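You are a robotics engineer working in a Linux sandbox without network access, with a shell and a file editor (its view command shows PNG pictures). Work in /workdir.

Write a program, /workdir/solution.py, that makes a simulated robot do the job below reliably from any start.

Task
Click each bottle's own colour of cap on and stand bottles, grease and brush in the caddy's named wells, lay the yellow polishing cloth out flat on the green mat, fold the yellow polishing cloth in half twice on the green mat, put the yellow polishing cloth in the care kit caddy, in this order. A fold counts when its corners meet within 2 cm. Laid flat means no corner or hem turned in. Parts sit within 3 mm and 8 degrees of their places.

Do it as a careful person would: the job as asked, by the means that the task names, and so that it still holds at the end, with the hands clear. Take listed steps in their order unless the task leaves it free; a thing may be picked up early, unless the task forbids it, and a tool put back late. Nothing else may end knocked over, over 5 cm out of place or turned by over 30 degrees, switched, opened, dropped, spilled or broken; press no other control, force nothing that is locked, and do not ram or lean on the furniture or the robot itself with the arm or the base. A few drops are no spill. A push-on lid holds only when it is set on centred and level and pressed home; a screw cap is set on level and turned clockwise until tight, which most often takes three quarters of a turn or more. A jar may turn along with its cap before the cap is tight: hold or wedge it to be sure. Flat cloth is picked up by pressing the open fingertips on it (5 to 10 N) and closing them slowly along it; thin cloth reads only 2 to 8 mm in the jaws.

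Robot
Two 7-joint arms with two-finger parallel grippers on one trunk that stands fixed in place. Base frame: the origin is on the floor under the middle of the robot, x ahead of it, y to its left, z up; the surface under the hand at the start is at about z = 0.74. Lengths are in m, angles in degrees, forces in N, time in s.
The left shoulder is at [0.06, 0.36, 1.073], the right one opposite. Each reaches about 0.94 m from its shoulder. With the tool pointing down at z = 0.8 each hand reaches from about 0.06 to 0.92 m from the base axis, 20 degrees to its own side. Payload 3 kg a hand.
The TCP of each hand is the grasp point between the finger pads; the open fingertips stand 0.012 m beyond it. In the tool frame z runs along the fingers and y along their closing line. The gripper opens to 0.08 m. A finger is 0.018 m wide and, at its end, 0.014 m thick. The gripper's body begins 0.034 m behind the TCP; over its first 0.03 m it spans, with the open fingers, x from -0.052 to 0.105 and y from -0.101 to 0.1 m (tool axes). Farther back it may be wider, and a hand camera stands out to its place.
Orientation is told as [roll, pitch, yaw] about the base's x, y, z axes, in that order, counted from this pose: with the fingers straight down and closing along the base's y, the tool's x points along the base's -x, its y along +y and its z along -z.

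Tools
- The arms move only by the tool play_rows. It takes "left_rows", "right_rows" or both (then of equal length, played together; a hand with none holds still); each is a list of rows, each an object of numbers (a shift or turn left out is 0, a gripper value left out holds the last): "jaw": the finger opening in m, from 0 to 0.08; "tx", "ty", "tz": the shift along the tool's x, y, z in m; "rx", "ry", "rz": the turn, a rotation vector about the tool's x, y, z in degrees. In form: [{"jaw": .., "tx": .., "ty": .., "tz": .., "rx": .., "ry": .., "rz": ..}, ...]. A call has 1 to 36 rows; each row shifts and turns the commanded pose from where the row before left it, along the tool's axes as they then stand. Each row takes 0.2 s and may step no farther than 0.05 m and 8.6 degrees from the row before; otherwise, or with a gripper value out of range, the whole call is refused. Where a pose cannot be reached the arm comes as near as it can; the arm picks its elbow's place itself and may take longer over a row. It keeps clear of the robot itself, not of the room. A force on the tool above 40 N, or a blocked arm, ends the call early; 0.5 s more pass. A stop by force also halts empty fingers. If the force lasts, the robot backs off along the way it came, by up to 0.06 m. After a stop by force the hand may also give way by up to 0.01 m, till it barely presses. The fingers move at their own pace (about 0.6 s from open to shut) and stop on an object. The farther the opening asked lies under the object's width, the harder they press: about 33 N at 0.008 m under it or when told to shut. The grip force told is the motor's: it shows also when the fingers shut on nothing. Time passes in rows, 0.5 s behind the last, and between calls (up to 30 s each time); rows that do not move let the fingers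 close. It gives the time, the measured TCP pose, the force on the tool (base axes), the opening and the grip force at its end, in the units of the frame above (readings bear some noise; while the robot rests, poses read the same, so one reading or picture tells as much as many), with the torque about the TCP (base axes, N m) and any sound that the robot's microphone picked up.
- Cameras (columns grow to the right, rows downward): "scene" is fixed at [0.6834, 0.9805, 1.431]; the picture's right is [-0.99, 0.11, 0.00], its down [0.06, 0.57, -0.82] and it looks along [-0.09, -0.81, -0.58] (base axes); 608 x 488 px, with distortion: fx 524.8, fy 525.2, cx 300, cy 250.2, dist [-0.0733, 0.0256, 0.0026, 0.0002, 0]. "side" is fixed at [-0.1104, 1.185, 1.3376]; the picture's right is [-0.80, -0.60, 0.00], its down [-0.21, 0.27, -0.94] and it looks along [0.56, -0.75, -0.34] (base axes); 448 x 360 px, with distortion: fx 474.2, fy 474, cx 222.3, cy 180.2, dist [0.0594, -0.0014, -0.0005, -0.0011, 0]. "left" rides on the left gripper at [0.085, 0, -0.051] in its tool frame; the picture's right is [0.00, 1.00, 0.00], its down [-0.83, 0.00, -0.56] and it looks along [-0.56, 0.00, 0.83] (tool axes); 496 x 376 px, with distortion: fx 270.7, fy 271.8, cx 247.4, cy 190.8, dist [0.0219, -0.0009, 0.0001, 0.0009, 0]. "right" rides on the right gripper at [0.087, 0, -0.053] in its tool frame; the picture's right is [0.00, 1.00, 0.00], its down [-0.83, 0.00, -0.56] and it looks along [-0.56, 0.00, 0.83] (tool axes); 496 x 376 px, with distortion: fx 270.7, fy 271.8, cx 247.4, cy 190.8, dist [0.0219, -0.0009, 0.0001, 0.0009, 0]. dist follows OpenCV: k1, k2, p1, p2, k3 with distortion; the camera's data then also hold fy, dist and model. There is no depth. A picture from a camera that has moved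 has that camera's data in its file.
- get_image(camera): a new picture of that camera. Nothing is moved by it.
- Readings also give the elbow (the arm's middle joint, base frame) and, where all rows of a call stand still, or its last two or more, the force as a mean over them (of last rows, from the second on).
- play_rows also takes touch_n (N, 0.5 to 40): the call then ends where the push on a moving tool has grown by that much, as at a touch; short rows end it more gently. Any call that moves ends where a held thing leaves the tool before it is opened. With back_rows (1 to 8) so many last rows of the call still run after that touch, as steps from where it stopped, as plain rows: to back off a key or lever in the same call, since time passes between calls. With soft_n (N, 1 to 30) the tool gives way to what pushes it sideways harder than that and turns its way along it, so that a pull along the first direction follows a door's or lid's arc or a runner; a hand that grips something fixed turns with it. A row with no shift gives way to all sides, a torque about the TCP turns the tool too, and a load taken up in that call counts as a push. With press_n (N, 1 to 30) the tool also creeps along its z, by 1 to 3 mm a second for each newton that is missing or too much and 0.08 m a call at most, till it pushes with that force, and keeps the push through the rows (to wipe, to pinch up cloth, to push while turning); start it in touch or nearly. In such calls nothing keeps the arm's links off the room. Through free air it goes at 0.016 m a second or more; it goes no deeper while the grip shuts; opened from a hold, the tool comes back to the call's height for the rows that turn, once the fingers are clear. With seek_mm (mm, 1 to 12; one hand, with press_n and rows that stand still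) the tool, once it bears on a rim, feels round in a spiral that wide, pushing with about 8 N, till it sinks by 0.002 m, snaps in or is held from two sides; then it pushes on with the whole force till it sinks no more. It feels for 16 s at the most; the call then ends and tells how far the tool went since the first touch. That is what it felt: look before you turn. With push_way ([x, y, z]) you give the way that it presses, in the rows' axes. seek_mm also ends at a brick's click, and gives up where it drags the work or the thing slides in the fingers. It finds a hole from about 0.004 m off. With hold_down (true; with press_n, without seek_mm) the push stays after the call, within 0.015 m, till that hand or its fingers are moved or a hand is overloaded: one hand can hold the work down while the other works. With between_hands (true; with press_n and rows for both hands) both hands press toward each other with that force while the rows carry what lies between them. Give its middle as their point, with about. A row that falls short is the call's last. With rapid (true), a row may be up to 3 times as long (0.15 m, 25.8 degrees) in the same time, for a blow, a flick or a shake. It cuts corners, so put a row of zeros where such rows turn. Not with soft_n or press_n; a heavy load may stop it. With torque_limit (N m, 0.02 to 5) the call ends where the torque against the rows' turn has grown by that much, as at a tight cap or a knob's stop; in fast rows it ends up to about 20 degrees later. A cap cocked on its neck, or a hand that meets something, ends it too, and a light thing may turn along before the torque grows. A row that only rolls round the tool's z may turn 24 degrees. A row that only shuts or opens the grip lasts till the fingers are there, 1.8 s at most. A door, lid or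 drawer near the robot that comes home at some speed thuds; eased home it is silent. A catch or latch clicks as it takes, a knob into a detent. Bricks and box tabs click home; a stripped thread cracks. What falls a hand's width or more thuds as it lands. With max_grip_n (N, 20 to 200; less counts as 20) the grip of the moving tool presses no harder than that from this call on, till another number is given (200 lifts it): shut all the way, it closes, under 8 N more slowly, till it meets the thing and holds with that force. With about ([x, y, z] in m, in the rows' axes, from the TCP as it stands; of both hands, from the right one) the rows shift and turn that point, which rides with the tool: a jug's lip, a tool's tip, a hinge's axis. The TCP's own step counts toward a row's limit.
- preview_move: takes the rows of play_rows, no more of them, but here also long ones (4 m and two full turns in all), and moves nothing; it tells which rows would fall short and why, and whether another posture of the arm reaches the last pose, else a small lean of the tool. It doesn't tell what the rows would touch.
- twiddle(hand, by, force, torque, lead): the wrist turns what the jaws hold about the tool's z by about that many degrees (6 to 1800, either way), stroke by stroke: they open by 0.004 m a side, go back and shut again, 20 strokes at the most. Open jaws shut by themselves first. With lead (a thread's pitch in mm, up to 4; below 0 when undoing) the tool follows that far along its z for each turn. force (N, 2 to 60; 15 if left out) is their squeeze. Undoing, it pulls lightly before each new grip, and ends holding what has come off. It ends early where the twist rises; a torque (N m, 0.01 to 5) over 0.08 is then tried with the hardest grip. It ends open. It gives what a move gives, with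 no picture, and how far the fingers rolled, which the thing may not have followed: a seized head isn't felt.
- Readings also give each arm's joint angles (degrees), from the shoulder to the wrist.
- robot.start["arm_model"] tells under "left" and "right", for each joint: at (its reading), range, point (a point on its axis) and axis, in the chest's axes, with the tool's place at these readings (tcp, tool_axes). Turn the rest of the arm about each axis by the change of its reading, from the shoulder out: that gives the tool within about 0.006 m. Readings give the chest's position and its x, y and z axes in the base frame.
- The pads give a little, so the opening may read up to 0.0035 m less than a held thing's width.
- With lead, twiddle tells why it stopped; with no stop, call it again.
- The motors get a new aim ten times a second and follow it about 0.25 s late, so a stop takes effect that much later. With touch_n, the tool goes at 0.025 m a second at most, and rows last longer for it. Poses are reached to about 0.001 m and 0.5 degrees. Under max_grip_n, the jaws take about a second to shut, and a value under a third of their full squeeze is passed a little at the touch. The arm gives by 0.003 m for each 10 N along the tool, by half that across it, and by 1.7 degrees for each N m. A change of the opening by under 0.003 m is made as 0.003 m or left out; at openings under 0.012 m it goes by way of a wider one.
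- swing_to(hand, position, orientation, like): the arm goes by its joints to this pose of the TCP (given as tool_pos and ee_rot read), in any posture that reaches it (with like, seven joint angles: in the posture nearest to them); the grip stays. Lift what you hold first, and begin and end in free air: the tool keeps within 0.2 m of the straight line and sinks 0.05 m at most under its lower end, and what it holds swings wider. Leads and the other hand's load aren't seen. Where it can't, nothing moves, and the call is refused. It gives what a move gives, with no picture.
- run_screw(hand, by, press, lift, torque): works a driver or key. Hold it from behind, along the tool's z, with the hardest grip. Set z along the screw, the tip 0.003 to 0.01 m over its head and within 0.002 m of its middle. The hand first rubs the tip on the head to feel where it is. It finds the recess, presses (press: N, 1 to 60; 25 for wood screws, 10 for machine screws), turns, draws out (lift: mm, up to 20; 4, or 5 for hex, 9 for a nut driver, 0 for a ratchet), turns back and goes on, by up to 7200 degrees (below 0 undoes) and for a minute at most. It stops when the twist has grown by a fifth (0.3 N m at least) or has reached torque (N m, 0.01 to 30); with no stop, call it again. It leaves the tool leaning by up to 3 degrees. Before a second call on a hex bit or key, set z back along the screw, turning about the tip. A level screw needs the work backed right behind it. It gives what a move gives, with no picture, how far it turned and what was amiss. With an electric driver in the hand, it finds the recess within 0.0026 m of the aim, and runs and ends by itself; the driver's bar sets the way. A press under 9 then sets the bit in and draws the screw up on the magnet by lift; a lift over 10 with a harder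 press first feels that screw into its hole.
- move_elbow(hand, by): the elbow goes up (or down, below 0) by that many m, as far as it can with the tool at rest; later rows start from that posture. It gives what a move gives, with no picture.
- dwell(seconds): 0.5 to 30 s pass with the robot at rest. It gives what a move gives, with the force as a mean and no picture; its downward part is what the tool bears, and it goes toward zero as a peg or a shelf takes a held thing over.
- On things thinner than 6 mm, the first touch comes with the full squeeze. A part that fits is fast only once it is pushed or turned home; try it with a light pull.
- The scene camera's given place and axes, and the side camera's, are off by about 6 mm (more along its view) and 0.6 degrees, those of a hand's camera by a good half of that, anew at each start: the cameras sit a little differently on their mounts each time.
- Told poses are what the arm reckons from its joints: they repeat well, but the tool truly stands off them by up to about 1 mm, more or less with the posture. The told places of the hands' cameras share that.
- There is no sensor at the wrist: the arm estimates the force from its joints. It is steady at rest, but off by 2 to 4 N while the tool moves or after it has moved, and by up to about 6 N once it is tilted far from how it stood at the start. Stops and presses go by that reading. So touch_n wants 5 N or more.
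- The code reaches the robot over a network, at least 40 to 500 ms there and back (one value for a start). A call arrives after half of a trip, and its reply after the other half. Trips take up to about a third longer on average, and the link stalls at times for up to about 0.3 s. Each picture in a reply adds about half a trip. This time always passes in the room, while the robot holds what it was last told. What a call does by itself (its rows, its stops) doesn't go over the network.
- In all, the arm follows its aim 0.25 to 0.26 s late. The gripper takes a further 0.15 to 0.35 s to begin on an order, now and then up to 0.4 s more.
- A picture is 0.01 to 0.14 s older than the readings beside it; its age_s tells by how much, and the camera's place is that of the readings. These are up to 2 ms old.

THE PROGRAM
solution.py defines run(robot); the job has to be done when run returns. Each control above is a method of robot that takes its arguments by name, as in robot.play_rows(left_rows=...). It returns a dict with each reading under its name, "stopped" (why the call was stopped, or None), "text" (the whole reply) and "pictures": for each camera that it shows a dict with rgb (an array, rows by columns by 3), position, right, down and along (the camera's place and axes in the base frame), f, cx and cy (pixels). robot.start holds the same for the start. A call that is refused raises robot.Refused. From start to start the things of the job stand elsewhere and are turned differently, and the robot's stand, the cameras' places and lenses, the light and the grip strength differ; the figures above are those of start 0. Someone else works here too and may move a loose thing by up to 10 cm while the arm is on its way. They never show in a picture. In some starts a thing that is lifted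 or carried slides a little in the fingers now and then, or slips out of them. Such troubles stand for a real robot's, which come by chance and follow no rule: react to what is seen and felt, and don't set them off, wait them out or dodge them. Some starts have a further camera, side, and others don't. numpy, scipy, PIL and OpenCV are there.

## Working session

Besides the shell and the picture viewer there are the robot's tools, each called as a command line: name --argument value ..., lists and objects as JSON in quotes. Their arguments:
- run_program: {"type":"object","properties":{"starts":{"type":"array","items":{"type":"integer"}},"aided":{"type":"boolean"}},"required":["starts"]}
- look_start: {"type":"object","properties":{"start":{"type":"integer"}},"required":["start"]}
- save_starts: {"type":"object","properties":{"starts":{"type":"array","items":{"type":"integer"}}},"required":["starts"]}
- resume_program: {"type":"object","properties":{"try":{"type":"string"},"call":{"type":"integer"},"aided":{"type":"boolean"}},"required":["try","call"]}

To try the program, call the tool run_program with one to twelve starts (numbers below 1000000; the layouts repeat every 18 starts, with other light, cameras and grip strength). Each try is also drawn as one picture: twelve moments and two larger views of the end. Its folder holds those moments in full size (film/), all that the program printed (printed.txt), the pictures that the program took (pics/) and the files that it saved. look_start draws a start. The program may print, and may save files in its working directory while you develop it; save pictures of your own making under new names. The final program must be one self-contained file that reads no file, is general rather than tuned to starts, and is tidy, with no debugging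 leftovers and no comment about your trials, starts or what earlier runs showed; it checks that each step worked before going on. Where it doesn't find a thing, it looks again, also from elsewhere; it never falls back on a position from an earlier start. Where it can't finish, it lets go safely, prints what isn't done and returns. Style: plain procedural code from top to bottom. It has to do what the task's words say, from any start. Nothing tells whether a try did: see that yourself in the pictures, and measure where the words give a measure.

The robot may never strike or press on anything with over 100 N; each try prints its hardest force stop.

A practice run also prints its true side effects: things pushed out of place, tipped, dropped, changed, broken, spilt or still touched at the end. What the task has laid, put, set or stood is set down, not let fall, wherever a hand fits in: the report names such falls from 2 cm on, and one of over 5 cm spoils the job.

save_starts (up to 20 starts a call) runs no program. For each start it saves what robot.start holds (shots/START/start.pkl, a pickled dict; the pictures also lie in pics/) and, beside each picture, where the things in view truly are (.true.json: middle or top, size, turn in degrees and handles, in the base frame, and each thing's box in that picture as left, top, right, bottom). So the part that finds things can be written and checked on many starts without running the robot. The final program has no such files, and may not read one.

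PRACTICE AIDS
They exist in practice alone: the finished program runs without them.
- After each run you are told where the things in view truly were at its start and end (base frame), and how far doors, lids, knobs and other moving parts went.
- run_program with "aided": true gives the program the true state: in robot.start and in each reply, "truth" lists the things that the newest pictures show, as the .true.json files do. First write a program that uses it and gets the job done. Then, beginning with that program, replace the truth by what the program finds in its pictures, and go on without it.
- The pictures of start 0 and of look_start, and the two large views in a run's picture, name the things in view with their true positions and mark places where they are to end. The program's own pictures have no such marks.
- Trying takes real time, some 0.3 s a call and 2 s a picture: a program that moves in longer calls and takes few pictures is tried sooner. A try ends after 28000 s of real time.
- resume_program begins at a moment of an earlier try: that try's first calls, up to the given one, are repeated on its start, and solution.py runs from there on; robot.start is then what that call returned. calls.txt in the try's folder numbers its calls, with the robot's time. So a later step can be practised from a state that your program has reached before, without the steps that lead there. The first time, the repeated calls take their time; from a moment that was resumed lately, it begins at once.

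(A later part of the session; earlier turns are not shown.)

```bash
cd /workdir && head -c 29000 src/p4_cloth.py
```

```text
# ---------------------------------------------------------------- pinching the cloth

def strong_hand():
    """The hand that reaches more of the mat."""
    return min(HANDS, key=lambda hand: distance(world['mat'], shoulder(hand)))


def see_cloth(span=0.4):
    """Looks at the whole cloth with a free hand's camera, from farther and from elsewhere if need be."""
    hands = [hand for hand in HANDS if hand not in world['pinched']]
    for count, place in enumerate([None] * 3 + [place for lookout in CLOTH_LOOKOUTS for place in (lookout, None)]):
        try:
            view = look_at(bench_point(*place) if place else at_height(world['cloth'], TABLE), span + 0.04 * (count % 3), hands)
        except Trouble as trouble:
            print(f'Could not look for the cloth from one place: {trouble}.')
            continue
        note_heaps(view)
        for hand in world['pinched']:
            view = hiding(view, box_corners(aims[hand], hand_boxes(0.0)))
        cloth = find_cloth(view)
        if cloth and cloth['area'] > 0.006:
            world['cloth'], world['eye'] = cloth['middle'], view['at']
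            if cloth['whole'] or world['pinched']:
                return cloth
    raise Trouble('the cloth is not to be seen')


def brushing(places, height):
    """How deep the ends of a hand's body would dip into the T-shirt at some places, with the TCP at a height over the bench."""
    heights = cv2.dilate(world['heaps']['orange'], disc(2))
    cells = np.clip(np.round(grid_cells(world['heap_grid'], places)).astype(int), 0, np.array(heights.shape[::-1]) - 1)
    return np.maximum(heights[cells[..., 1], cells[..., 0]] - height - 0.03, 0)


def pinch_options(hand, spot, closing, slack):
    """The costs and poses of a hand that pinches a spot on the cloth's edge, closing along a way or within some slack of it."""
    if distance(spot['at'], shoulder(hand)) > 0.9:
        return []
    points, inward, how, options = clutter('yellow', 'orange'), angle_of(spot['inward']), PINCHES[spot['kind']], []
    for turn in range(-slack, slack + 1, 15):
        askew = wrap(closing + turn - inward, 180)
        way, bias = heading(inward + askew), np.clip(askew, -45, 45) * (spot['kind'] == 'corner')
        point = spot['at'] + (how['inset'] + 0.005 * min(world['misses'], 3)) * heading(inward - 0.5 * bias) + how['depth'] * way
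        cost = abs(turn) / 20 + max(abs(askew) - 50, 0) / 10 + 40 * brushing(point + np.outer([-0.1, 0.1], way), TIP).max()
        if all(on_bare_bench(place) for place in point + np.outer([-0.5, 0, 0.5], how['jaw'] * way)):
            options += [(cost + more, pose) for more, pose in poses_at(
                hand, at_height(point, floor_at(point) + TIP), closing + turn + np.array([-90, 90]), how['jaw'], points, range(-30, 31, 6))]
    return options


def on_bare_bench(place):
    """Whether a fingertip at a place has the bench under it, and can't catch the caddy."""
    return on_bench(place, 0.006) and (np.abs(caddy_coords(place)) > CADDY_SIZE / 2 + 0.016).any()


def pair_options(left, right, slack):
    """The costs and poses of both hands pinching a spot each, their pads in one line and their cameras best outside."""
    line, options = unit(right['at'] - left['at']), []
    for hand, spot, inward in zip(HANDS, (left, right), (line, -line)):
        own = [(cost + 1.5 * (heading(pose[3]) @ inward < 0), pose) for cost, pose in pinch_options(hand, spot, angle_of(line) + 90, slack)]
        options.append(sorted(own, key=lambda option: option[0])[:12 if slack else None])
    pairs = [(a[0] + b[0] + crowding(poses), poses) for a, b in itertools.product(*options) for poses in [{'left': a[1], 'right': b[1]}]]
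    return sorted((pair for pair in pairs if np.isfinite(pair[0])), key=lambda pair: pair[0])[:30]


def crowding(poses):
    gap = arms_gap(poses)
    return 200 * max(0.033 - gap, 0) if gap > CROWD else np.inf


def closing_rows(pose, spot):
    """Rows that shut the fingers. At the last fold the inner one stays put: it pins all layers, and the outer one sweeps them up."""
    if spot['kind'] != 'spine':
        return [{'jaw': 0.0}, {}]
    side, openings = np.sign(tool_axes(pose)[:2, 1] @ spot['inward']), np.append(np.linspace(PINCHES['spine']['jaw'], 0.013, 8), 0.0)
    return [{'jaw': float(after), 'ty': float(side * min(before - after, 0.008) / 2)} for before, after in zip(openings, openings[1:])] + [{}] * 4


def pinch(poses, spots):
    """Brings one or both hands over their spots, looks again where those lie, presses on them and shuts the fingers."""
    starts = {}
    for hand in sorted(poses, key=lambda hand: hand == strong_hand()):
        pose, spot, how = poses[hand], spots[hand], PINCHES[spots[hand]['kind']]
        above = shifted(pose, dz=0.1)
        aside = shifted(above, *0.07 * unit((pose - aims[OTHER[hand]])[:2]))
        travel(hand, aside if world['pinched'] and can_reach(hand, aside) else above, jaw=how['jaw'])
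        world['pinched'].add(hand)
        move(hand, above)
        shift = spot_again(look(hand), spot, world['eye']) - spot['at']
        pose = shifted(pose, *(shift if spot['kind'] == 'corner' else shift @ spot['inward'] * spot['inward']))
        starts[hand] = shifted(pose, *-0.012 * tool_axes(pose)[:, 2])
    move_hands({hand: [shifted(pose, dz=0.03)] for hand, pose in starts.items()}, step=0.015)
    move_hands({hand: [pose] for hand, pose in starts.items()}, step=0.005, touch_n=12)
    rows = {hand + '_rows': [{}] * 7 + closing_rows(poses[hand], spots[hand]) for hand in poses}
    stopped = call('play_rows', **rows, press_n=how['press'], max_grip_n=20)['stopped']
    aims.update({hand: measured_pose(hand) for hand in poses})
    if stopped:
        raise Trouble(stopped)
    world['misses'] += 1
    check_pinches(poses)
    if max(map(width, poses)) > JAMMED:
        set_jaws(poses, 0.0, max_grip_n=200)
    move_hands({hand: [shifted(aims[hand], dz=0.03)] for hand in poses}, step=0.015, rest=1)
    check_pinches(poses, how['least'])
    world['misses'] = 0


def check_pinches(hands=HANDS, least=0.001):
    if any(width(hand) < least for hand in hands):
        raise Trouble('the fingers do not hold the cloth')


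def skimming(pose, z, jaw=0.0):
    """The same pose at the height where its lowest fingertip is at z."""
    return shifted(pose, dz=z - box_corners(pose, hand_boxes(jaw)[len(HAND_BOXES):])[:, 2].min())


def farthest(hand, forward):
    """The pose that a hand comes to if it goes as much of a level way forward as it can."""
    poses = [lifted(hand, shifted(aims[hand], *share * np.array(forward)), 0.0) for share in (1.0, 0.8, 0.6, 0.4, 0.2)]
    return next((pose for pose in poses if can_reach(hand, pose) and room_gap(pose) > 0.002), aims[hand])


def release(*hands, forward=(0.0, 0.0)):
    """Opens the fingers and draws the hands back, after going some way forward: the rear finger then smooths the pinched edge out."""
    make_way(hands[0], [lifted(hands[0], aims[hands[0]], TRAVEL_Z)])
    swept = {hand: farthest(hand, forward) for hand in hands}
    move_hands({hand: [farthest(hand, 0.008 * unit(np.array(forward)))] for hand in hands}, jaw=0.018, rest=2)
    clear = {hand: shifted(pose, *-0.05 * tool_axes(pose)[:, 2]) for hand, pose in swept.items()}
    move_hands({hand: [swept[hand], clear[hand], lifted(hand, clear[hand], TRAVEL_Z)] for hand in hands}, step=0.012)
    world['pinched'] -= set(hands)


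def put_cloth_down():
    """After a mishap: lays what still hangs from the hands on the bench and lets go of it."""
    holders = [hand for hand in world['pinched'] if PINCHES['corner']['least'] <= width(hand) < 0.02]
    if any(aims[hand][2] > MAT_TOP + 0.07 or not on_bench(aims[hand], 0.0) for hand in holders):
        keeper = 'right' if 'right' in holders else 'left'
        if OTHER[keeper] in world['pinched']:
            release(OTHER[keeper])
        drag_by_one(keeper)
    elif holders:
        move_hands({hand: [make_pose(at_height(aims[hand], min(aims[hand][2], floor_at(aims[hand][:2]) + 0.025)), aims[hand][3], aims[hand][4:])]
                    for hand in holders}, step=0.015)
    if world['pinched']:
        release(*world['pinched'])


# ---------------------------------------------------------------- laying the cloth

def drag_by_one(hand):
    """Hangs the cloth from one hand in front of the bench and drags it up over the edge. It trails out as a kite."""
    places = [bench_point(0.0, -along, MAT_TOP + up) for along, up in KITE_PATH]
    lanes = [max(u for u in np.arange(-0.4, -0.159, 0.005) if distance(place + bench_point(u, 0.0) - bench_point(0.0, 0.0), shoulder('right')) < reach)
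             for place, reach in zip(places, (0.77, 0.81, 0.83, 0.83, 0.79))]
    points, options = clutter('yellow', 'orange'), []
    for yaw in yaw_choices(hand, bench_point(-0.2, 0.0), world['mat_yaw'], 15):
        path = [reaching(hand, bench_point(u, -along, MAT_TOP + up), yaw) for u, (along, up) in zip(lanes, KITE_PATH)]
        cost = abs(wrap(yaw - world['mat_yaw'] - 15, 180)) / 20 + abs(yaw - bearing(hand, path[-1])) / 100
        options.append((cost + strain(hand, list(np.linspace(path[-2], path[-1], 8)) + path, points), path))
    if not cheapest(options):
        raise Trouble('the hand has no way to lay the cloth')
    path = [reaching(hand, at_height(aims[hand], MAT_TOP + KITE_PATH[0, 1] + 0.04), aims[hand][3]), *cheapest(options)[1]]
    make_way(hand, path)
    move(hand, *path[:2], step=0.03, rest=1)
    check_pinches([hand])
    move(hand, *path[2:4], step=0.025)
    move(hand, *path[4:], step=0.018)
    world['cloth'], world['leading'] = (path[-1][:2] + path[-2][:2]) / 2, [path[-1][:2]]
    check_pinches([hand])


def station(sweep, along, up, roll=0.0):
    """The poses of both hands at one place of a sweep, their fingers pointing back by some roll.

    A sweep has a base point and a way to go, the line from the left hand to the right one and their span,
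    and for each hand a grip: its yaw off that line, and how far its fingers lean toward the other hand.
    """
    way, line = heading(sweep['way']), heading(sweep['line'])
    return {hand: reaching(hand, at_height(sweep['base'] + along * way + side * sweep['span'] / 2 * line, MAT_TOP + up),
                           sweep['line'] + sweep[hand][0], -side * sweep[hand][1] * line - roll * way) for hand, side in zip(HANDS, (-1, 1))}


def sweep_of(poses):
    """The sweep on which two hands stand."""
    line = wrap(angle_of(poses['right'] - poses['left']) + 90) - 90
    return {'base': (poses['left'] + poses['right'])[:2] / 2, 'way': 0.0, 'line': line, 'span': distance(poses['left'], poses['right']),
            **{hand: np.array([poses[hand][3] - line, -side * poses[hand][4:] @ heading(line)]) for hand, side in zip(HANDS, (-1, 1))}}


def strain(hand, poses, points):
    """What it costs a hand to pass through some poses of a sweep."""
    free = all(can_reach(hand, pose) and room_gap(pose, 0.03, points) > 0.002 and wrist_clears(hand, pose, points) for pose in poses)
    return max(np.linalg.norm(pose[4:]) for pose in poses) / 20 if free else np.inf


def edge_sketches(span, skew, run):
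    """Sweeps that drag the cloth up over the bench's front edge, the right hand leading by some skew; each with a cost."""
    end, line = bench_point(0.012 - MAT_SIZE[0] / 2, -run)[:2], wrap(world['mat_yaw'] + skew - 90) - 90
    for slant in (0, 8, 16):
        way = world['mat_yaw'] - 90 + slant
        yield slant / 8, {'base': end - span / 2 * heading(line) - run * heading(way), 'way': way, 'line': line, 'span': span}


def open_sketches(span, places, ground):
    """For each line and way, the cost and the sweep whose base suits the arms best, with a stretch of its way lying on the mat."""
    bases = make_grid(bench_point(-0.08, 0.0), world['mat_yaw'], 0.15, 0.15, 0.006).reshape(-1, 2)
    natural = angle_of(sum(heading(bearing(hand, bench_point(-0.1, 0.0))) for hand in HANDS)) - 90
    for line, side in itertools.product(natural + wrap(world['mat_yaw'] + np.arange(0, 360, 10) - natural), (90, -90)):
        way, across = heading(line + side), heading(line)
        patch = bases[:, None] + [along * way + aside * (span / 2 + 0.01) * across for along in ground for aside in (-1, 1)]
        costs = 300 * np.maximum(np.abs(bench_coords(patch)) + 0.006 - MAT_SIZE / 2, 0).max(axis=(1, 2))
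        for hand, aside in zip(HANDS, (-1, 1)):
            spots = bases[:, None] + np.outer(places[:, 0], way) + aside * span / 2 * across
            far = np.linalg.norm(spots - shoulder(hand)[:2], axis=2).max(axis=1)
            costs += far + 25 * np.maximum(far - 0.79, 0) + 1000 * np.maximum(far - 0.885, 0)
            costs += 40 * np.maximum(*(brushing(spots + end * way, places[:, 1]).max(axis=1) for end in (-0.1, 0.1)))
        if abs(line - natural) < 80:
            yield costs.min(), {'base': bases[costs.argmin()], 'way': line + side, 'line': line, 'span': span}


def plan_sweep(sketches, places):
    """The best of some sketched sweeps, with the grips in which the arms pass its places (along, up); None if they can't."""
    points, now, plans = clutter('yellow', 'orange'), sweep_of(aims) if world['pinched'] else None, []
    for cost, sketch in sorted(sketches, key=lambda sketch: sketch[0])[:14]:
        grips = []
        for hand in HANDS:
            options = []
            for grip in itertools.product(range(-360, 541, 180), (0, 6, 12, 18, 24)):
                poses = [station({**sketch, 'left': grip, 'right': grip}, *place)[hand] for place in places] \
                    if -230 < (sketch['line'] + grip[0] - bearing(hand, sketch['base'])) * (1 if hand == 'left' else -1) < 135 else []
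                if poses and np.isfinite(strain(hand, poses, points)):
                    change = np.abs(grip - now[hand]) @ [1 / 20, 1 / 60] if now else grip[1] / 20
                    options.append((change + strain(hand, poses, points), np.array(grip, float), poses))
            grips.append(options)
        for left, right in itertools.product(*grips):
            crowded = max(crowding({'left': a, 'right': b}) for a, b in zip(left[2], right[2])) / (3 if now else 1)
            turn = abs(sketch['line'] - now['line']) / 60 if now else 0
            plans.append((cost + left[0] + right[0] + crowded + turn, {**sketch, 'left': left[1], 'right': right[1]}))
    return cheapest(plans) and cheapest(plans)[1]


def follow(stations, **options):
    move_hands({hand: [poses[hand] for poses in stations] for hand in HANDS}, **options)
    check_pinches()


def lay_by_two(shape, skew=0.0):
    """Hangs the cloth from both hands and drags it out on the mat, over the bench's edge if the arms can do that. Gives the way."""
    now, (path, open_path) = sweep_of(aims), TWO_HAND_PATHS[shape]
    sweep = plan_sweep(edge_sketches(now['span'], skew, path[-1, 0]), path)
    if sweep is None:
        path, half = open_path, SIDE / (4 if shape == 'halved' else 2)
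        sweep = plan_sweep(open_sketches(now['span'], path[[0, -1]], (-half, half)), path[[0, -2, -1]])
    if sweep is None:
        raise Trouble('the arms have no way to lay the cloth')
    goal = {**sweep, 'base': sweep['base'] + path[0, 0] * heading(sweep['way']), 'way': 0.0}
    follow([station({key: now[key] + min(share * (2 if key in HANDS else 1), 1) * (goal[key] - now[key]) for key in now}, 0.0, up * path[0, 1])
            for share, up in ((0.1, 0.4), (0.25, 0.7), (0.45, 0.95), (0.6, 1.0), (0.8, 1.0))] + [station(sweep, *path[0])], step=0.022, rest=3)
    follow([station(sweep, *place) for place in path[1:]], step=0.015)
    world['cloth'], world['leading'] = sweep['base'], [aims[hand][:2] for hand in HANDS]
    release(*HANDS, forward=0.025 * heading(sweep['way']))
    return sweep['way']


# ---------------------------------------------------------------- spreading the cloth

def lies_open(cloth):
    """Whether the cloth is a full square with straight hems, all of it on the mat. Its corners may still be curled."""
    if cloth['area'] < 0.99 * SIDE ** 2 or (np.abs(bench_coords(cloth['outline'])) > MAT_SIZE / 2 + 0.012).any():
        return False
    corners = np.array([corner['at'] for corner in square_corners(cloth)])
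    return np.linalg.norm(corners - np.roll(corners, 1, axis=0), axis=1).min() > SIDE - 0.004


def curled_corners(cloth):
    return [corner for corner in square_corners(cloth) if corner['short'] > CURLED]


def smooth_corner(corner):
    """Strokes a curled corner outward with shut fingers that skim the cloth."""
    points, inward, options = clutter('yellow', 'orange'), corner['inward'], []
    for hand, turn in itertools.product(HANDS, range(-90, 90, 15)):
        for yaw in yaw_choices(hand, corner['at'], angle_of(inward) + turn):
            start, end = (skimming(reaching(hand, at_height(corner['at'] + depth * inward, SKIM + 0.02), yaw), SKIM) for depth in (0.06, 0.002))
            path = [lifted(hand, start, SKIM + 0.06), shifted(start, dz=0.01), start, end, lifted(hand, end, SKIM + 0.04)]
            cost = abs(turn) / 60 + abs(yaw - bearing(hand, end)) / 120 + 40 * brushing(end[:2] + np.outer([-0.1, 0.1], heading(yaw + 90)), TIP).max()
            options.append((cost + strain(hand, path, points), hand, path))
    if not cheapest(options):
        raise Trouble('no hand can smooth the corner')
    _, hand, path = cheapest(options)
    travel(hand, path[0], jaw=0.0)
    move(hand, *path[1:], step=0.01)
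    move(hand, lifted(hand, path[-1], TRAVEL_Z))


def just_held(corner):
    return any(distance(corner['at'], place) < 0.06 for place in world['leading'])


def whole_hems(cloth):
    """The pairs of tips that look like the two ends of a hem, each with its flaws; those that were just held count as flawed."""
    hems = [(hem_flaws(cloth, *ends), ends) for ends in itertools.permutations([corner for corner in cloth['corners'] if corner['quality'] > 0.25], 2)]
    hems = [hem for hem in hems if hem[0] < 5]
    if cloth['area'] > 0.9 * SIDE ** 2:
        tips = box_tips(cloth)
        hems += [(6 + ((distance(a['at'], b['at']) - SIDE) / 0.012) ** 2, (a, b)) for a, b in zip(tips, tips[1:] + tips[:1])]
    return [(flaws + 2 * sum(map(just_held, ends)), ends) for flaws, ends in hems]


def lay_by_hem(cloth):
    """Lays the cloth out by the two corners of a hem. Tells whether it shows one that the hands can take."""
    best = cheapest((flaws + cost / 3, poses, {'left': left, 'right': right}) for flaws, ends in whole_hems(cloth)
                    for left, right in (ends, ends[::-1]) for cost, poses in pair_options(left, right, 30))
    if best:
        pinch(*best[1:])
        lay_by_two('whole')
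    return bool(best)


def lay_by_corner(cloth):
    """Takes the tip that is likeliest to be a corner and drags the cloth out by it. The right hand keeps its hold."""
    best = cheapest((cost / 6 - 3 * corner['quality'] - 10 * distance(corner['at'], cloth['middle']) + 2 * just_held(corner) + (hand == 'left'),
                     hand, pose, corner) for corner in cloth['corners'] for hand in HANDS
                    for cost, pose in pinch_options(hand, corner, angle_of(corner['inward']), 75))
    if best is None:
        raise Trouble('no hand can get at the cloth')
    _, hand, pose, corner = best
    pinch({hand: pose}, {hand: corner})
    drag_by_one(hand)
    if hand == 'left':
        release(hand)


def lay_by_side(cloth):
    """While the right hand holds the kite's head, takes one of its side tips and lays it out by both: that frees a whole hem."""
    held, options = aims['right'][:2], []
    tail = np.linalg.norm(cloth['outline'] - held, axis=1).max()
    for side in () if whole_hems(cloth) else (90, -90):
        outward = heading(angle_of(cloth['middle'] - held) + side)
        tip = tip_of(cloth['outline'], held, outward, min(0.31, max(tail - 0.03, 0.25)))
        if tip is not None and distance(tip, held) > 0.17:
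            quality = max((corner['quality'] for corner in cloth['corners'] if distance(corner['at'], tip) < 0.015), default=0.0)
            merit = 30 * (tip - held) @ outward + 2 * quality - 25 * abs(distance(tip, held) - SIDE + 0.01)
            corner = {'kind': 'corner', 'at': tip, 'inward': -outward}
            options += [(cost + crowding({'left': pose, 'right': aims['right']}) - merit, pose, corner)
                        for cost, pose in pinch_options('left', corner, angle_of(tip - held) + 90, 45)]
    if cheapest(options):
        _, pose, corner = cheapest(options)
        pinch({'left': pose}, {'left': corner})
        lay_by_two('roughly', 10.0)
    else:
        release('right')


def spread(cloth):
    """Takes one step toward a flat cloth. A hem that didn't open the cloth out isn't tried again."""
    fruitless = world['by hem'] and cloth['area'] < 0.75 * SIDE ** 2
    world['by hem'], world['strokes'] = False, 0
    if world['pinched']:
        lay_by_side(cloth)
    elif not fruitless and lay_by_hem(cloth):
        world['by hem'] = True
    else:
        lay_by_corner(cloth)


# ---------------------------------------------------------------- folding and stowing the cloth

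def is_folded(cloth, folds):
    """Whether the outline is the full rectangle that so many good folds leave."""
    _, _, length, breadth = rectangle(cloth['outline'])
    return abs(length - SIDE / folds - 0.012) < 0.022 and abs(breadth - SIDE / 2 - 0.008) < 0.018 and cloth['area'] > 0.84 * length * breadth


def side_middles(cloth, kind):
    """The middles of the four sides of a cloth that is roughly a rectangle, as spots to pinch."""
    tips = [tip['at'] for tip in box_tips(cloth)]
    return [{'kind': kind, 'at': tip_of(cloth['outline'], (a + b) / 2, -inward, 0.04, 2.0), 'inward': inward}
            for a, b in zip(tips, tips[1:] + tips[:1]) for inward in [heading(angle_of(b - a) + 90)]]


def fold_middle(cloth, kind, spine):
    """The middle of the fold that faces some way."""
    return min(side_middles(cloth, kind), key=lambda spot: spot['inward'] @ heading(spine))


def fold_once(cloth):
    """Lifts the cloth by its middle line, so that both halves hang together, and lays it down. Tells whether the hands can do that."""
    spots = side_middles(cloth, 'hem')
    best = cheapest((cost, poses, {'left': spots[k], 'right': spots[k - 2]})
                    for k in range(4) for cost, poses in pair_options(spots[k], spots[k - 2], 0))
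    if best:
        pinch(*best[1:])
        world['spines'] = [lay_by_two('halved')]
    return bool(best)


def fold_twice(cloth):
    """Lifts the once folded cloth by its centre, so that all four corners hang together, and drags it up over the bench's edge."""
    hand, spot, points, options = strong_hand(), fold_middle(cloth, 'centre', world['spines'][0]), clutter('yellow', 'orange'), []
    for cost, pose in pinch_options(hand, spot, angle_of(spot['inward']) + 90, 0):
        for u, toward in itertools.product((-0.09, -0.11), (0, 180)):
            lean = heading(world['mat_yaw'] + toward)
            for yaw in yaw_choices(hand, bench_point(u, 0.0), pose[3] + angle_of(-lean) - angle_of(spot['inward']), 360):
                path = [reaching(hand, bench_point(u, -along, MAT_TOP + up), yaw, tilt * lean) for along, up, tilt in CENTRE_PATH]
                options.append((cost + abs(pose[4:] @ spot['inward'] - 18) / 4 + abs(toward - TOWARD) / 90 + abs(yaw - pose[3]) / 200
                                + strain(hand, path, points), pose, path, lean))
    if not cheapest(options):
        raise Trouble('the hand has no way to fold the cloth again')
    _, pose, path, lean = cheapest(options)
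    make_way(hand, [pose, *path])
    pinch({hand: pose}, {hand: spot})
    move(hand, reaching(hand, at_height(aims[hand], path[0][2]), aims[hand][3], -CENTRE_PATH[0][2] * spot['inward']), step=0.012)
    move(hand, path[0], step=0.025, rest=5)
    move(hand, *path[1:], step=0.012)
    check_pinches([hand])
    way = heading(world['mat_yaw'] - 90)
    release(hand, forward=0.025 * way)
    world['cloth'], world['spines'] = path[-1][:2] - 0.07 * way, [angle_of(way + lean), angle_of(way - lean)]


def stow_cloth(cloth):
    """Takes the folded cloth by its last fold and draws it, low so that its layers stay together, over the rim into the caddy's tray."""
    search('caddy')
    tray, way = caddy_points(world['caddy'], TRAY), world['mat_yaw'] + 180 + wrap(world['caddy'][2] - world['mat_yaw'], 90)
    hand, points, options = strong_hand(), clutter('yellow'), []
    spot = fold_middle(cloth, 'spine', min(world['spines'], key=lambda spine: abs(wrap(spine - way))))
    for cost, pose in pinch_options(hand, spot, angle_of(spot['inward']), 0):
        yaw = pose[3] + wrap(way - angle_of(-spot['inward']))
        path = [reaching(hand, at_height(tray + along * heading(way), CADDY_FLOOR + up), yaw) for along, up in STOW_PATH]
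        options.append((cost + strain(hand, path, points[points[:, 2] > CADDY_TOP]), pose, path))
    if not cheapest(options):
        raise Trouble('the hand has no way to bring the cloth into the tray')
    _, pose, path = cheapest(options)
    make_way(hand, [pose, *path])
    pinch({hand: pose}, {hand: spot})
    move(hand, *path, step=0.01, turn=4)
    check_pinches([hand], PINCHES['spine']['least'])
    release(hand, forward=0.028 * heading(way))
    world['cloth'], world['spines'] = tray, [spine + path[0][3] - pose[3] for spine in world['spines']]


def in_tray(cloth):
    return (np.abs(caddy_coords(cloth['outline']) - TRAY) < 0.095).all()


def cloth_step():
    """Looks at the cloth and does what it calls for next. Tells whether it lies folded in the tray."""
    cloth = see_cloth(0.3 if len(world['spines']) == 2 else 0.4)
    if world['spines'] and not is_folded(cloth, len(world['spines'])):
        print('The fold is not good enough; the cloth is spread out again.')
        world['spines'], world['leading'] = [], []
    if len(world['spines']) == 2:
        if in_tray(cloth):
            return True
        stow_cloth(cloth)
    elif world['spines']:
        fold_twice(cloth)
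    elif world['pinched'] or not lies_open(cloth) or world['strokes'] > 2:
        spread(cloth)
    elif curled_corners(cloth):
        world['strokes'] += 1
        for corner in curled_corners(cloth):
            smooth_corner(corner)
    elif not fold_once(cloth):
        spread(cloth)
    return False


def find_mat_closely():
    """Corrects the mat's place from a hand camera's view of all of it."""
    mat = find_mat([look_at(bench_point(-0.03, 0.0), 0.42)])
    if mat and distance(mat[0], world['mat']) < 0.04:
        world['mat'], world['mat_yaw'] = mat
```

```bash
cd /workdir && tail -c +29001 src/p4_cloth.py; cat src/p5_run.py; cat src/dev.py; cat src/exp8.py
```

```text
# ---------------------------------------------------------------- the job

def find_bench():
    views = [prepared(picture, camera) for camera, picture in robot.start['pictures'].items()]
    for hand in (None, *HANDS):
        if hand:
            inward = 0.12 * heading(bearing(hand, aims[hand]))
            move(hand, shifted(aims[hand], *-inward, 0.05))
            views = [look(camera) for camera in robot.start['pictures']]
        mat = find_mat(views)
        if mat:
            world['mat'], world['mat_yaw'] = mat
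            world['wall'] = find_wall(views)
            if world['wall']:
                world['heap_grid'] = make_grid(bench_point(-0.1, -0.15), world['mat_yaw'], 0.5, 0.36, 0.01)
                world['heaps'] = {colour: np.zeros(world['heap_grid'].shape[:2]) for colour in ('orange', 'yellow')}
                return
    raise Trouble('the mat and the bench are not to be seen')


def loose_parts():
    return [name for name in PARTS if name not in world['stowed'] and not (name.endswith(' cap') and world['capped'].get(name[:-4]))]


def make_safe():
    """Recovers from a mishap, also from one that happens meanwhile."""
    for _ in range(3):
        try:
            return recover()
        except Trouble as trouble:
            print(f'While making things safe: {trouble}.')
            back_off()


def persist(step, *arguments):
    """Does a step; after a mishap it makes things safe, looks again and tries anew."""
    for attempt in range(TRIES):
        try:
            if attempt and loose_parts():
                search('caddy', *loose_parts())
            return step(*arguments)
        except Trouble as trouble:
            print(f'A step went wrong: {trouble}.')
            make_safe()
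    raise Trouble('the same step went wrong too often')


def pack_cloth():
    persist(find_mat_closely)
    world['cloth'] = bench_point(*CLOTH_LOOKOUTS[0])[:2]
    if not any(persist(cloth_step) for _ in range(CLOTH_STEPS)):
        raise Trouble('the cloth would not lie as it should')


def undone():
    return ([f'cap the {bottle} bottle' for bottle in BOTTLES if not world['capped'].get(bottle)]
            + [f'stand the {name} in its well' for name in WELLS if name not in world['stowed']]
            + ['lay the cloth flat and fold it', 'fold the cloth again', 'put the cloth in the caddy'][len(world['spines']):])


def run(the_robot):
    global robot
    robot = the_robot
    readings.update(robot.start)
    aims.update({hand: measured_pose(hand) for hand in HANDS})
    mounts.clear()
    world.clear()
    world.update({'shoulders': {hand: np.array(robot.start['arm_model'][hand]['point'][0]) for hand in HANDS}, 'parts': {}, 'held': {},
                  'capped': {}, 'stowed': set(), 'pinched': set(), 'leading': [], 'by hem': False, 'strokes': 0, 'misses': 0, 'spines': []})
    try:
        find_bench()
        persist(search, 'caddy', *PARTS)
        for hand in HANDS:
            persist(calibrate, hand)
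        for bottle in BOTTLES:
            persist(click_cap, bottle)
        for name in WELLS:
            persist(stand_in_well, name)
        pack_cloth()
    except Trouble as trouble:
        make_safe()
        print(f'Gave up, as {trouble}. Not done: ' + '; '.join(undone()) + '.')


# ---- development only
import sys, pickle, time, traceback, functools
LOG=[]; CALLS=[]; TRUTH=[]; DEPTH=[0]
_call=call
def call(control, **a):
    r=_call(control, **a)
    if r.get('truth'): TRUTH[:]=r['truth']
    if control=='get_image':
        p=dict(r['pictures'][a['camera']]); p['rgb']=cv2.imencode('.png',p['rgb'])[1]
        LOG.append(dict(cam=a['camera'],pic=p,truth=r.get('truth'),S={k:v for k,v in readings.items() if k not in('pictures','text','truth')},
                        world=pickle.dumps({k:v for k,v in world.items() if k!='heap_grid'}),mounts=dict(mounts),aims=dict(aims),by=[f.name for f in traceback.extract_stack()[-7:-2]]))
    else:
        CALLS.append(dict(control=control,a={k:(v if not k.endswith('_rows') else len(v)) for k,v in a.items()},S={k:v for k,v in readings.items() if k not in('pictures','truth','arm_model')},aims=dict(aims),by=[f.name for f in traceback.extract_stack()[-7:-1]],n=len(LOG)))
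        extra=[l[:150] for l in r['text'].split('\n') if not l.startswith(('stops so far','hardest press','left_','right_','chest','t:','left joints','right joints')) and 'as much as was asked' not in l]
        if extra: print('  '*DEPTH[0]+'!',r['t'],extra)
    return r
def short(x):
    if isinstance(x,np.ndarray): return str(np.round(x,4).tolist()) if x.size<13 else 'arr'
    if isinstance(x,dict): return ('cloth(%.4f,%s,%s)'%(x['area'],x['whole'],[(np.round(bench_coords(c['at']),3).tolist(),round(c['quality'],2)) for c in x['corners']]) if 'outline' in x else 'corner(%s,%.2f)'%(np.round(bench_coords(x['at']),3).tolist(),x['quality']) if 'quality' in x else '{'+','.join(f'{k}:{short(v)}' for k,v in x.items())+'}' if len(x)<8 else 'dict')
    if isinstance(x,(tuple,list,set)): return '('+','.join(short(v) for v in list(x)[:8])+')'
    if isinstance(x,(float,np.floating)): return '%.4f'%x
    return 'fn' if callable(x) else str(x)
def traced(name):
    f=globals()[name]
    def g(*a,**k):
        print('  '*DEPTH[0]+name,short(a),'t',readings.get('t'),'#%d'%len(LOG)); DEPTH[0]+=1
        try: r=f(*a,**k)
        finally: DEPTH[0]-=1
        if r is not None: print('  '*DEPTH[0]+' ->',short(r))
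        return r
    globals()[name]=g
def traced1(name):
    f=globals()[name]
    def g(*a,**k):
        r=f(*a,**k); print('  '*DEPTH[0]+name,short(a),'->',short(r),'t',readings.get('t'),'#%d'%len(LOG)); return r
    globals()[name]=g
def traced0(name):
    f=globals()[name]
    def g(*a,**k):
        print('  '*DEPTH[0]+'C|',name); DEPTH[0]+=1
        try: return f(*a,**k)
        finally: DEPTH[0]-=1
    globals()[name]=g
for n in 'search calibrate pick shift set_down click_cap stand_in_well into_well recover'.split(): traced(n)
for n in 'lower note_things'.split(): traced1(n)
for n in 'lay_by_corner smooth_corner lay_by_side fold_once fold_twice stow_cloth'.split(): traced0(n)
def bc(p): return np.round([*bench_coords(p),p[2]-MAT_TOP],3).tolist()
def true_cloth():
    t=[t for t in TRUTH if t['name']=='yellow polishing cloth']
    return (np.array(t[0]['own_corners']),t[0]['lies_open']) if t else (None,None)
def say(*a): print('  '*DEPTH[0]+'C|',*a)
_see=see_cloth
def see_cloth(*a):
    cl=_see(*a); C,o=true_cloth()
    if readings['t']>TMAX: raise SystemError('time')
    if C is not None:
        ids=lambda p:min((round(distance(p,c)*1000),k) for k,c in enumerate(C))
        r=rectangle(cl['outline']); T=np.array([t['at'] for t in box_tips(cl)]); g=[round(1000*float(np.linalg.norm(a-b))) for a,b in itertools.combinations(C,2)]
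        if len(world['spines'])==2:
            ax=np.array([heading(a) for a in world['spines']]); o_=np.argsort(-C[:,2]); more='gap %d top-down %s'%(max(g),[(1000*np.r_[ax@(c[:2]-C[:,:2].mean(0)),c[2]-MAT_TOP]).round().astype(int).tolist() for c in C[o_]])
        elif world['spines']: more='gaps %s'%sorted(g)[:2]
        elif cl['area']>0.97*SIDE**2 and not world['pinched']:
            Q=square_corners(cl); P=np.array([q['at'] for q in Q]); B=bench_coords(cl['outline'])
            more='min %d u %d v %d..%d %s %s'%(1000*np.linalg.norm(P-np.roll(P,1,0),axis=1).min(),1000*B[:,0].min(),1000*B[:,1].min(),1000*B[:,1].max(),' '.join('%sc%d:%d/%d/%d'%('*'*just_held(q),ids(q['at'])[1],1000*q['short'],ids(q['at'])[0],1000*(C[ids(q['at'])[1],2]-MAT_TOP)) for q in Q),'OPEN'*bool(lies_open(cl)))
        else: more='hems '+' '.join('%.1f%s'%(f,'TF'[max(ids(e['at'])[0] for e in ends)>12]) for f,ends in whole_hems(cl))
        say('see #%d t%.0f open %.2f area %.2f %.0fx%.0f'%(len(LOG)-1,readings['t'],o,cl['area']/SIDE**2,1000*r[2],1000*r[3]),more)
    return cl
TMAX=2000
_see0=_see
def held(tag):
    look('scene'); C,o=true_cloth()
    if C is not None: say(tag,'#%d'%(len(LOG)-1),*['%s w%.1f %s'%(h[0],1000*width(h),' '.join('c%d%s'%(k,(1000*(c-measured(h)[0])@measured(h)[1]).round().astype(int).tolist()) for k,c in enumerate(C) if np.linalg.norm(c-measured(h)[0])<0.06)) for h in sorted(world['pinched'])])
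_pinch=pinch
def pinch(*a,**k):
    try: return _pinch(*a,**k)
    finally:
        if PICS: [look(h) for h in a[0]]
        held('pinch')
_plan=plan_sweep
def plan_sweep(sk,places):
    s=_plan(sk,places)
    if s: say('sweep span %.3f base %s way %.0f line %.0f L%s R%s gap %.3f'%(s['span'],bench_coords(s['base']).round(2),s['way']-world['mat_yaw'],s['line']-world['mat_yaw'],s['left'].astype(int),s['right'].astype(int),min(arms_gap(station(s,*p)) for p in places)))
    return s
PICS=False
def report(tag,cam='scene'):
    look(cam); C,_=true_cloth(); ax=np.array([heading(world['spines'][-1]),heading(world['spines'][-1]+90)])
    if C is not None: say(tag,'#%d'%(len(LOG)-1),[(1000*np.r_[ax@(c[:2]-C[0,:2]),c[2]-MAT_TOP]).round().astype(int).tolist() for c in C],'gaps',[round(1000*float(np.linalg.norm(a-b))) for a,b in itertools.combinations(C,2)])
_again=spot_again
def spot_again(view,corner,eye):
    p=_again(view,corner,eye); C,_=true_cloth(); ax=np.array([corner['inward'],heading(angle_of(corner['inward'])+90)])
    if C is not None: say('again',view['camera'],'#%d'%(len(LOG)-1),'moved',(1000*ax@(p-corner['at'])).round(),'true',[(1000*np.r_[ax@(c[:2]-p),c[2]-MAT_TOP]).round().tolist() for c in C if distance(c,p)<0.03])
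    return p
def resumed(r):
    global robot
    robot=r; st=pickle.loads(STATE); readings.update(st['S']); readings.update(r.start); world.update(st['world']); world['pinched']=set(world['pinched']); world.setdefault('leading',[]); world.setdefault('by hem',False); world.setdefault('spines',[]); world.setdefault('strokes',0); world.setdefault('misses',0); mounts.update(st['mounts'])
    world['heap_grid']=make_grid(bench_point(-0.1,-0.15),world['mat_yaw'],0.5,0.36,0.01)
    aims.update({h:measured_pose(h) for h in HANDS})
    for h in HANDS:
        if h not in mounts: calibrate(h)
    exec(RESUME)
STATE=None
_run=run
def run(r):
    out=sys.stdout; sys.stdout=open('out.txt','w',buffering=1)
    try: (resumed if STATE else _run)(r)
    except Exception: traceback.print_exc(file=sys.stdout); print(traceback.format_exc()[-300:],file=out)
    finally: print(mounts); pickle.dump(LOG,open('log.pkl','wb')); pickle.dump(CALLS,open('calls.pkl','wb'))
TRIES=3

TMAX=1050; RNG=[None]; VAR={}
def pick_var(n):
    if RNG[0] is None: RNG[0]=np.random.default_rng(int(1e6*abs(world['mat'][0]+world['mat'][1])))
    return int(RNG[0].integers(n))
_lbh=lay_by_hem
def lay_by_hem(cloth):
    VAR['P']=pick_var(2); VAR['R']=pick_var(3); say('hem P%d R%d'%(VAR['P'],VAR['R']))
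    keep=dict(PINCHES['corner']); PINCHES['corner'].update([{'jaw':0.038,'depth':0.019},{'jaw':0.03,'depth':0.0115}][VAR['P']])
    try: return _lbh(cloth)
    finally: PINCHES['corner'].update(keep); VAR.clear()
_rel=release
def release(*hands,forward=(0.0,0.0)):
    if not VAR.get('R') or not np.any(forward): return _rel(*hands,forward=forward)
    w=unit(np.array(forward))
    if VAR['R']==1:
        move_hands({h:[skimming(aims[h],SKIM)] for h in hands},step=0.005); return _rel(*hands,forward=0.035*w)
    move_hands({h:[skimming(aims[h],MAT_TOP+0.003)] for h in hands},step=0.005)
    rows={h+'_rows':[{}]*4+[{'jaw':float(o),'ty':float(0.004*np.sign(tool_axes(aims[h])[:2,1]@w))} for o in np.linspace(0.012,0.044,5)]+[{}]*2 for h in hands}
    call('play_rows',**rows,press_n=5); aims.update({h:measured_pose(h) for h in hands})
    up={h:shifted(aims[h],*-0.05*tool_axes(aims[h])[:,2]) for h in hands}
    move_hands({h:[up[h],lifted(h,up[h],TRAVEL_Z)] for h in hands},step=0.012); world['pinched']-=set(hands)
_ft=fold_twice
def fold_twice(cloth):
    global TOWARD
    TOWARD=180*(pick_var(3)>0); _ft(cloth); say('toward',TOWARD,'first fold faces %.0f'%wrap(world['spines'][0]-world['mat_yaw']))
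_stow=stow_cloth
def stow_cloth(cloth):
    if readings['t']<640: say('AGAIN'); world['spines'],world['leading']=[],[]; return
    _stow(cloth)
```

```bash
cd /workdir && grep -h -B4 "top-down" runs/069_start*/out.txt | grep -E "top-down|toward|pinch" | sed 's/^ *C| //' | cut -c1-190; echo; grep -h "top-down" runs/06[0-8]_start*/out.txt | sed 's/^ *C| //' | cut -c1-190; cat t22.py | head -60
```

```text
pinch #60 l w3.5 
toward 0 first fold faces -45
see #61 t563 open 0.27 area 0.28 146x143 gap 12 top-down [[-4, 4, 7], [-1, -3, 4], [3, -5, 4], [1, 5, 1]]
pinch #95 l w3.5 
toward 180 first fold faces -135
see #96 t976 open 0.26 area 0.28 148x143 gap 16 top-down [[1, 7, 11], [3, -9, 10], [-2, -2, 8], [-1, 4, 1]]
pinch #99 l w4.2 
see #100 t1012 open 0.33 area 0.36 224x166 gap 158 top-down [[-44, 59, 12], [54, -61, 6], [32, -63, 3], [-42, 65, 1]]
pinch #53 l w2.3 
toward 0 first fold faces -45
see #54 t563 open 0.28 area 0.30 177x144 gap 58 top-down [[14, -30, 9], [5, -9, 8], [-10, 22, 1], [-9, 18, 1]]
pinch #73 l w4.3 
toward 180 first fold faces -135
see #74 t804 open 0.28 area 0.28 153x144 gap 20 top-down [[1, -3, 4], [5, -6, 3], [-7, 10, 2], [2, -1, 1]]
pinch #77 l w4.7 
see #78 t844 open 0.32 area 0.34 223x164 gap 114 top-down [[41, -37, 13], [38, -40, 13], [-40, 35, 2], [-39, 42, -1]]

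from dry import *
import sys
def sw(s): return 'base %s way %.0f line %.0f span %.3f L%s R%s'%(bench_coords(s['base']).round(3),s['way']-world['mat_yaw'],s['line']-world['mat_yaw'],s['span'],s['left'],s['right'])
_ps=G['plan_sweep']; LAST=[None]
def ps(*a,**k):
    t=time.time(); r=_ps(*a,**k)
    if r is None: print('     no plan'); return r
    LAST[0]=r; print('     plan',sw(r),'gap %.3f'%min(arms_gap(station(r,*p)) for p in a[1]),'lean',[round(max(np.linalg.norm(station(r,*p)[h][4:]) for p in a[1])) for h in HANDS],'%.1fs'%(time.time()-t)); return r
G['plan_sweep']=ps
_p=G['pinch']
def pn(*a): _p(*a); print('     pinch',[show(h) for h in a[0]])
G['pinch']=pn
def rect(s,a,b,w):
    P=[bench_coords(s['base']+x*heading(s['way'])+y*heading(s['way']+90)) for x,y in((a,-w),(b,-w),(b,w),(a,w))]; world['cloth']=bench_point(*np.mean(P,0))[:2]; return polygon(P)
def ccw(P):
    P=np.array(P); return P if cv2.contourArea(P.astype(np.float32),True)>0 else P[::-1]
_rel=G['release']; HELD={}
def rel(*h,**k): HELD.update({x:bench_coords(aims[x]) for x in h}); _rel(*h,**k)
G['release']=rel
for n in sys.argv[1]:
    setup(STANDS[n]); arm(); print('==',n); t0=time.time()
    try:
        world['cloth']=bench_point(-0.42,-0.3)[:2]
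        CL[0]=polygon([(-0.424,-0.441),(-0.36,-0.36),(-0.369,-0.22),(-0.414,-0.199),(-0.479,-0.278)])
        cloth_step(); print('  laid',show('left'),show('right'),list(world['pinched']))
        a=bench_coords(aims['right']); d=unit(bench_coords(world['cloth'])-a); e=np.array([-d[1],d[0]])
        CL[0]=polygon(ccw([a,a+0.26*d-0.105*e,a+0.365*d,a+0.26*d+0.105*e])); cloth_step(); print('  side',show('left'),show('right'),list(world['pinched']))
        a,b=HELD['right'],HELD['left']; w=-heading(LAST[0]['way']-world['mat_yaw']); x=unit(b-a); sg=np.sign(x[0]*w[1]-x[1]*w[0]); x=heading(angle_of(x)-20*sg); y=heading(angle_of(x)+90*sg)
        CL[0]=polygon(ccw([a,a+0.272*x+0.1*y,a+0.272*(x+y),a+0.272*y])); cloth_step(); print('  hem',world['by hem'])
        CL[0]=rect(LAST[0],-0.137,0.137,0.137); print('  relay',lay_by_hem(see_cloth()))
        CL[0]=rect(LAST[0],-0.137,0.137,0.137); [smooth_corner(c) for c in square_corners(CL[0])]; print('  fold1',lies_open(CL[0]),len(curled_corners(CL[0]))); cloth_step()
        x=(np.mean([bench_point(*p)[:2] for p in HELD.values()],0)-LAST[0]['base'])@heading(LAST[0]['way'])
        CL[0]=rect(LAST[0],x-0.125,x+0.018,0.14); print('  fold2'); cloth_step(); print('    ',show(strong_hand()))
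        a=HELD[strong_hand()]+[0,-0.03]; CL[0]=polygon(ccw([a,a+[0.103,0.103],a+[0,0.206],a+[-0.103,0.103]])); print('  stow',np.round(np.array(world['spines'])-world['mat_yaw'])); cloth_step(); print('    ',show(strong_hand()))
    except Trouble as e: print('  TROUBLE',e)
    print('  time',round(time.time()-t0,1))
```

```bash
cd /workdir && ls runs | tail -40; grep -c "top-down" runs/069*/out.txt; for f in runs/069_start*/out.txt; do grep -A6 "fold_twice" $f | grep -E "pinch|toward|see|again" | sed 's/^ *C| //' | cut -c1-170 | sed "s|^|$(echo $f | cut -c15-16) |"; done
```

```text
052_start2
053_start2
054_start18
054_start19
054_start20
054_start21
054_start22
054_start23
054_start24
054_start25
054_start26
054_start27
054_start28
054_start31
055_start19
056_start19
057_start19
058_start19
059_start19
060_start19
061_start19
062_start19
063_start19
064_start19
065_start19
066_start19
067_start19
068_start19
069_start18
069_start19
069_start20
069_start21
069_start22
069_start23
069_start24
069_start25
069_start26
069_start27
069_start28
069_start31
runs/069_start18/out.txt:3
runs/069_start19/out.txt:0
runs/069_start20/out.txt:0
runs/069_start21/out.txt:0
runs/069_start22/out.txt:0
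runs/069_start23/out.txt:0
runs/069_start24/out.txt:1
runs/069_start25/out.txt:0
runs/069_start26/out.txt:0
runs/069_start27/out.txt:2
runs/069_start28/out.txt:0
runs/069_start31/out.txt:0
18 again left #59 moved [0. 1.] true []
18 pinch #60 l w3.5 
18 toward 0 first fold faces -45
18 see #61 t563 open 0.27 area 0.28 146x143 gap 12 top-down [[-4, 4, 7], [-1, -3, 4], [3, -5, 4], [1, 5, 1]]
18 again left #94 moved [-0.  0.] true []
18 pinch #95 l w3.5 
18 toward 180 first fold faces -135
18 see #96 t976 open 0.26 area 0.28 148x143 gap 16 top-down [[1, 7, 11], [3, -9, 10], [-2, -2, 8], [-1, 4, 1]]
24 again left #52 moved [1. 0.] true []
24 pinch #53 l w2.3 
24 toward 0 first fold faces -45
24 see #54 t563 open 0.28 area 0.30 177x144 gap 58 top-down [[14, -30, 9], [5, -9, 8], [-10, 22, 1], [-9, 18, 1]]
27 again left #72 moved [ 1. -0.] true []
27 pinch #73 l w4.3 
27 toward 180 first fold faces -135
27 see #74 t804 open 0.28 area 0.28 153x144 gap 20 top-down [[1, -3, 4], [5, -6, 3], [-7, 10, 2], [2, -1, 1]]
```

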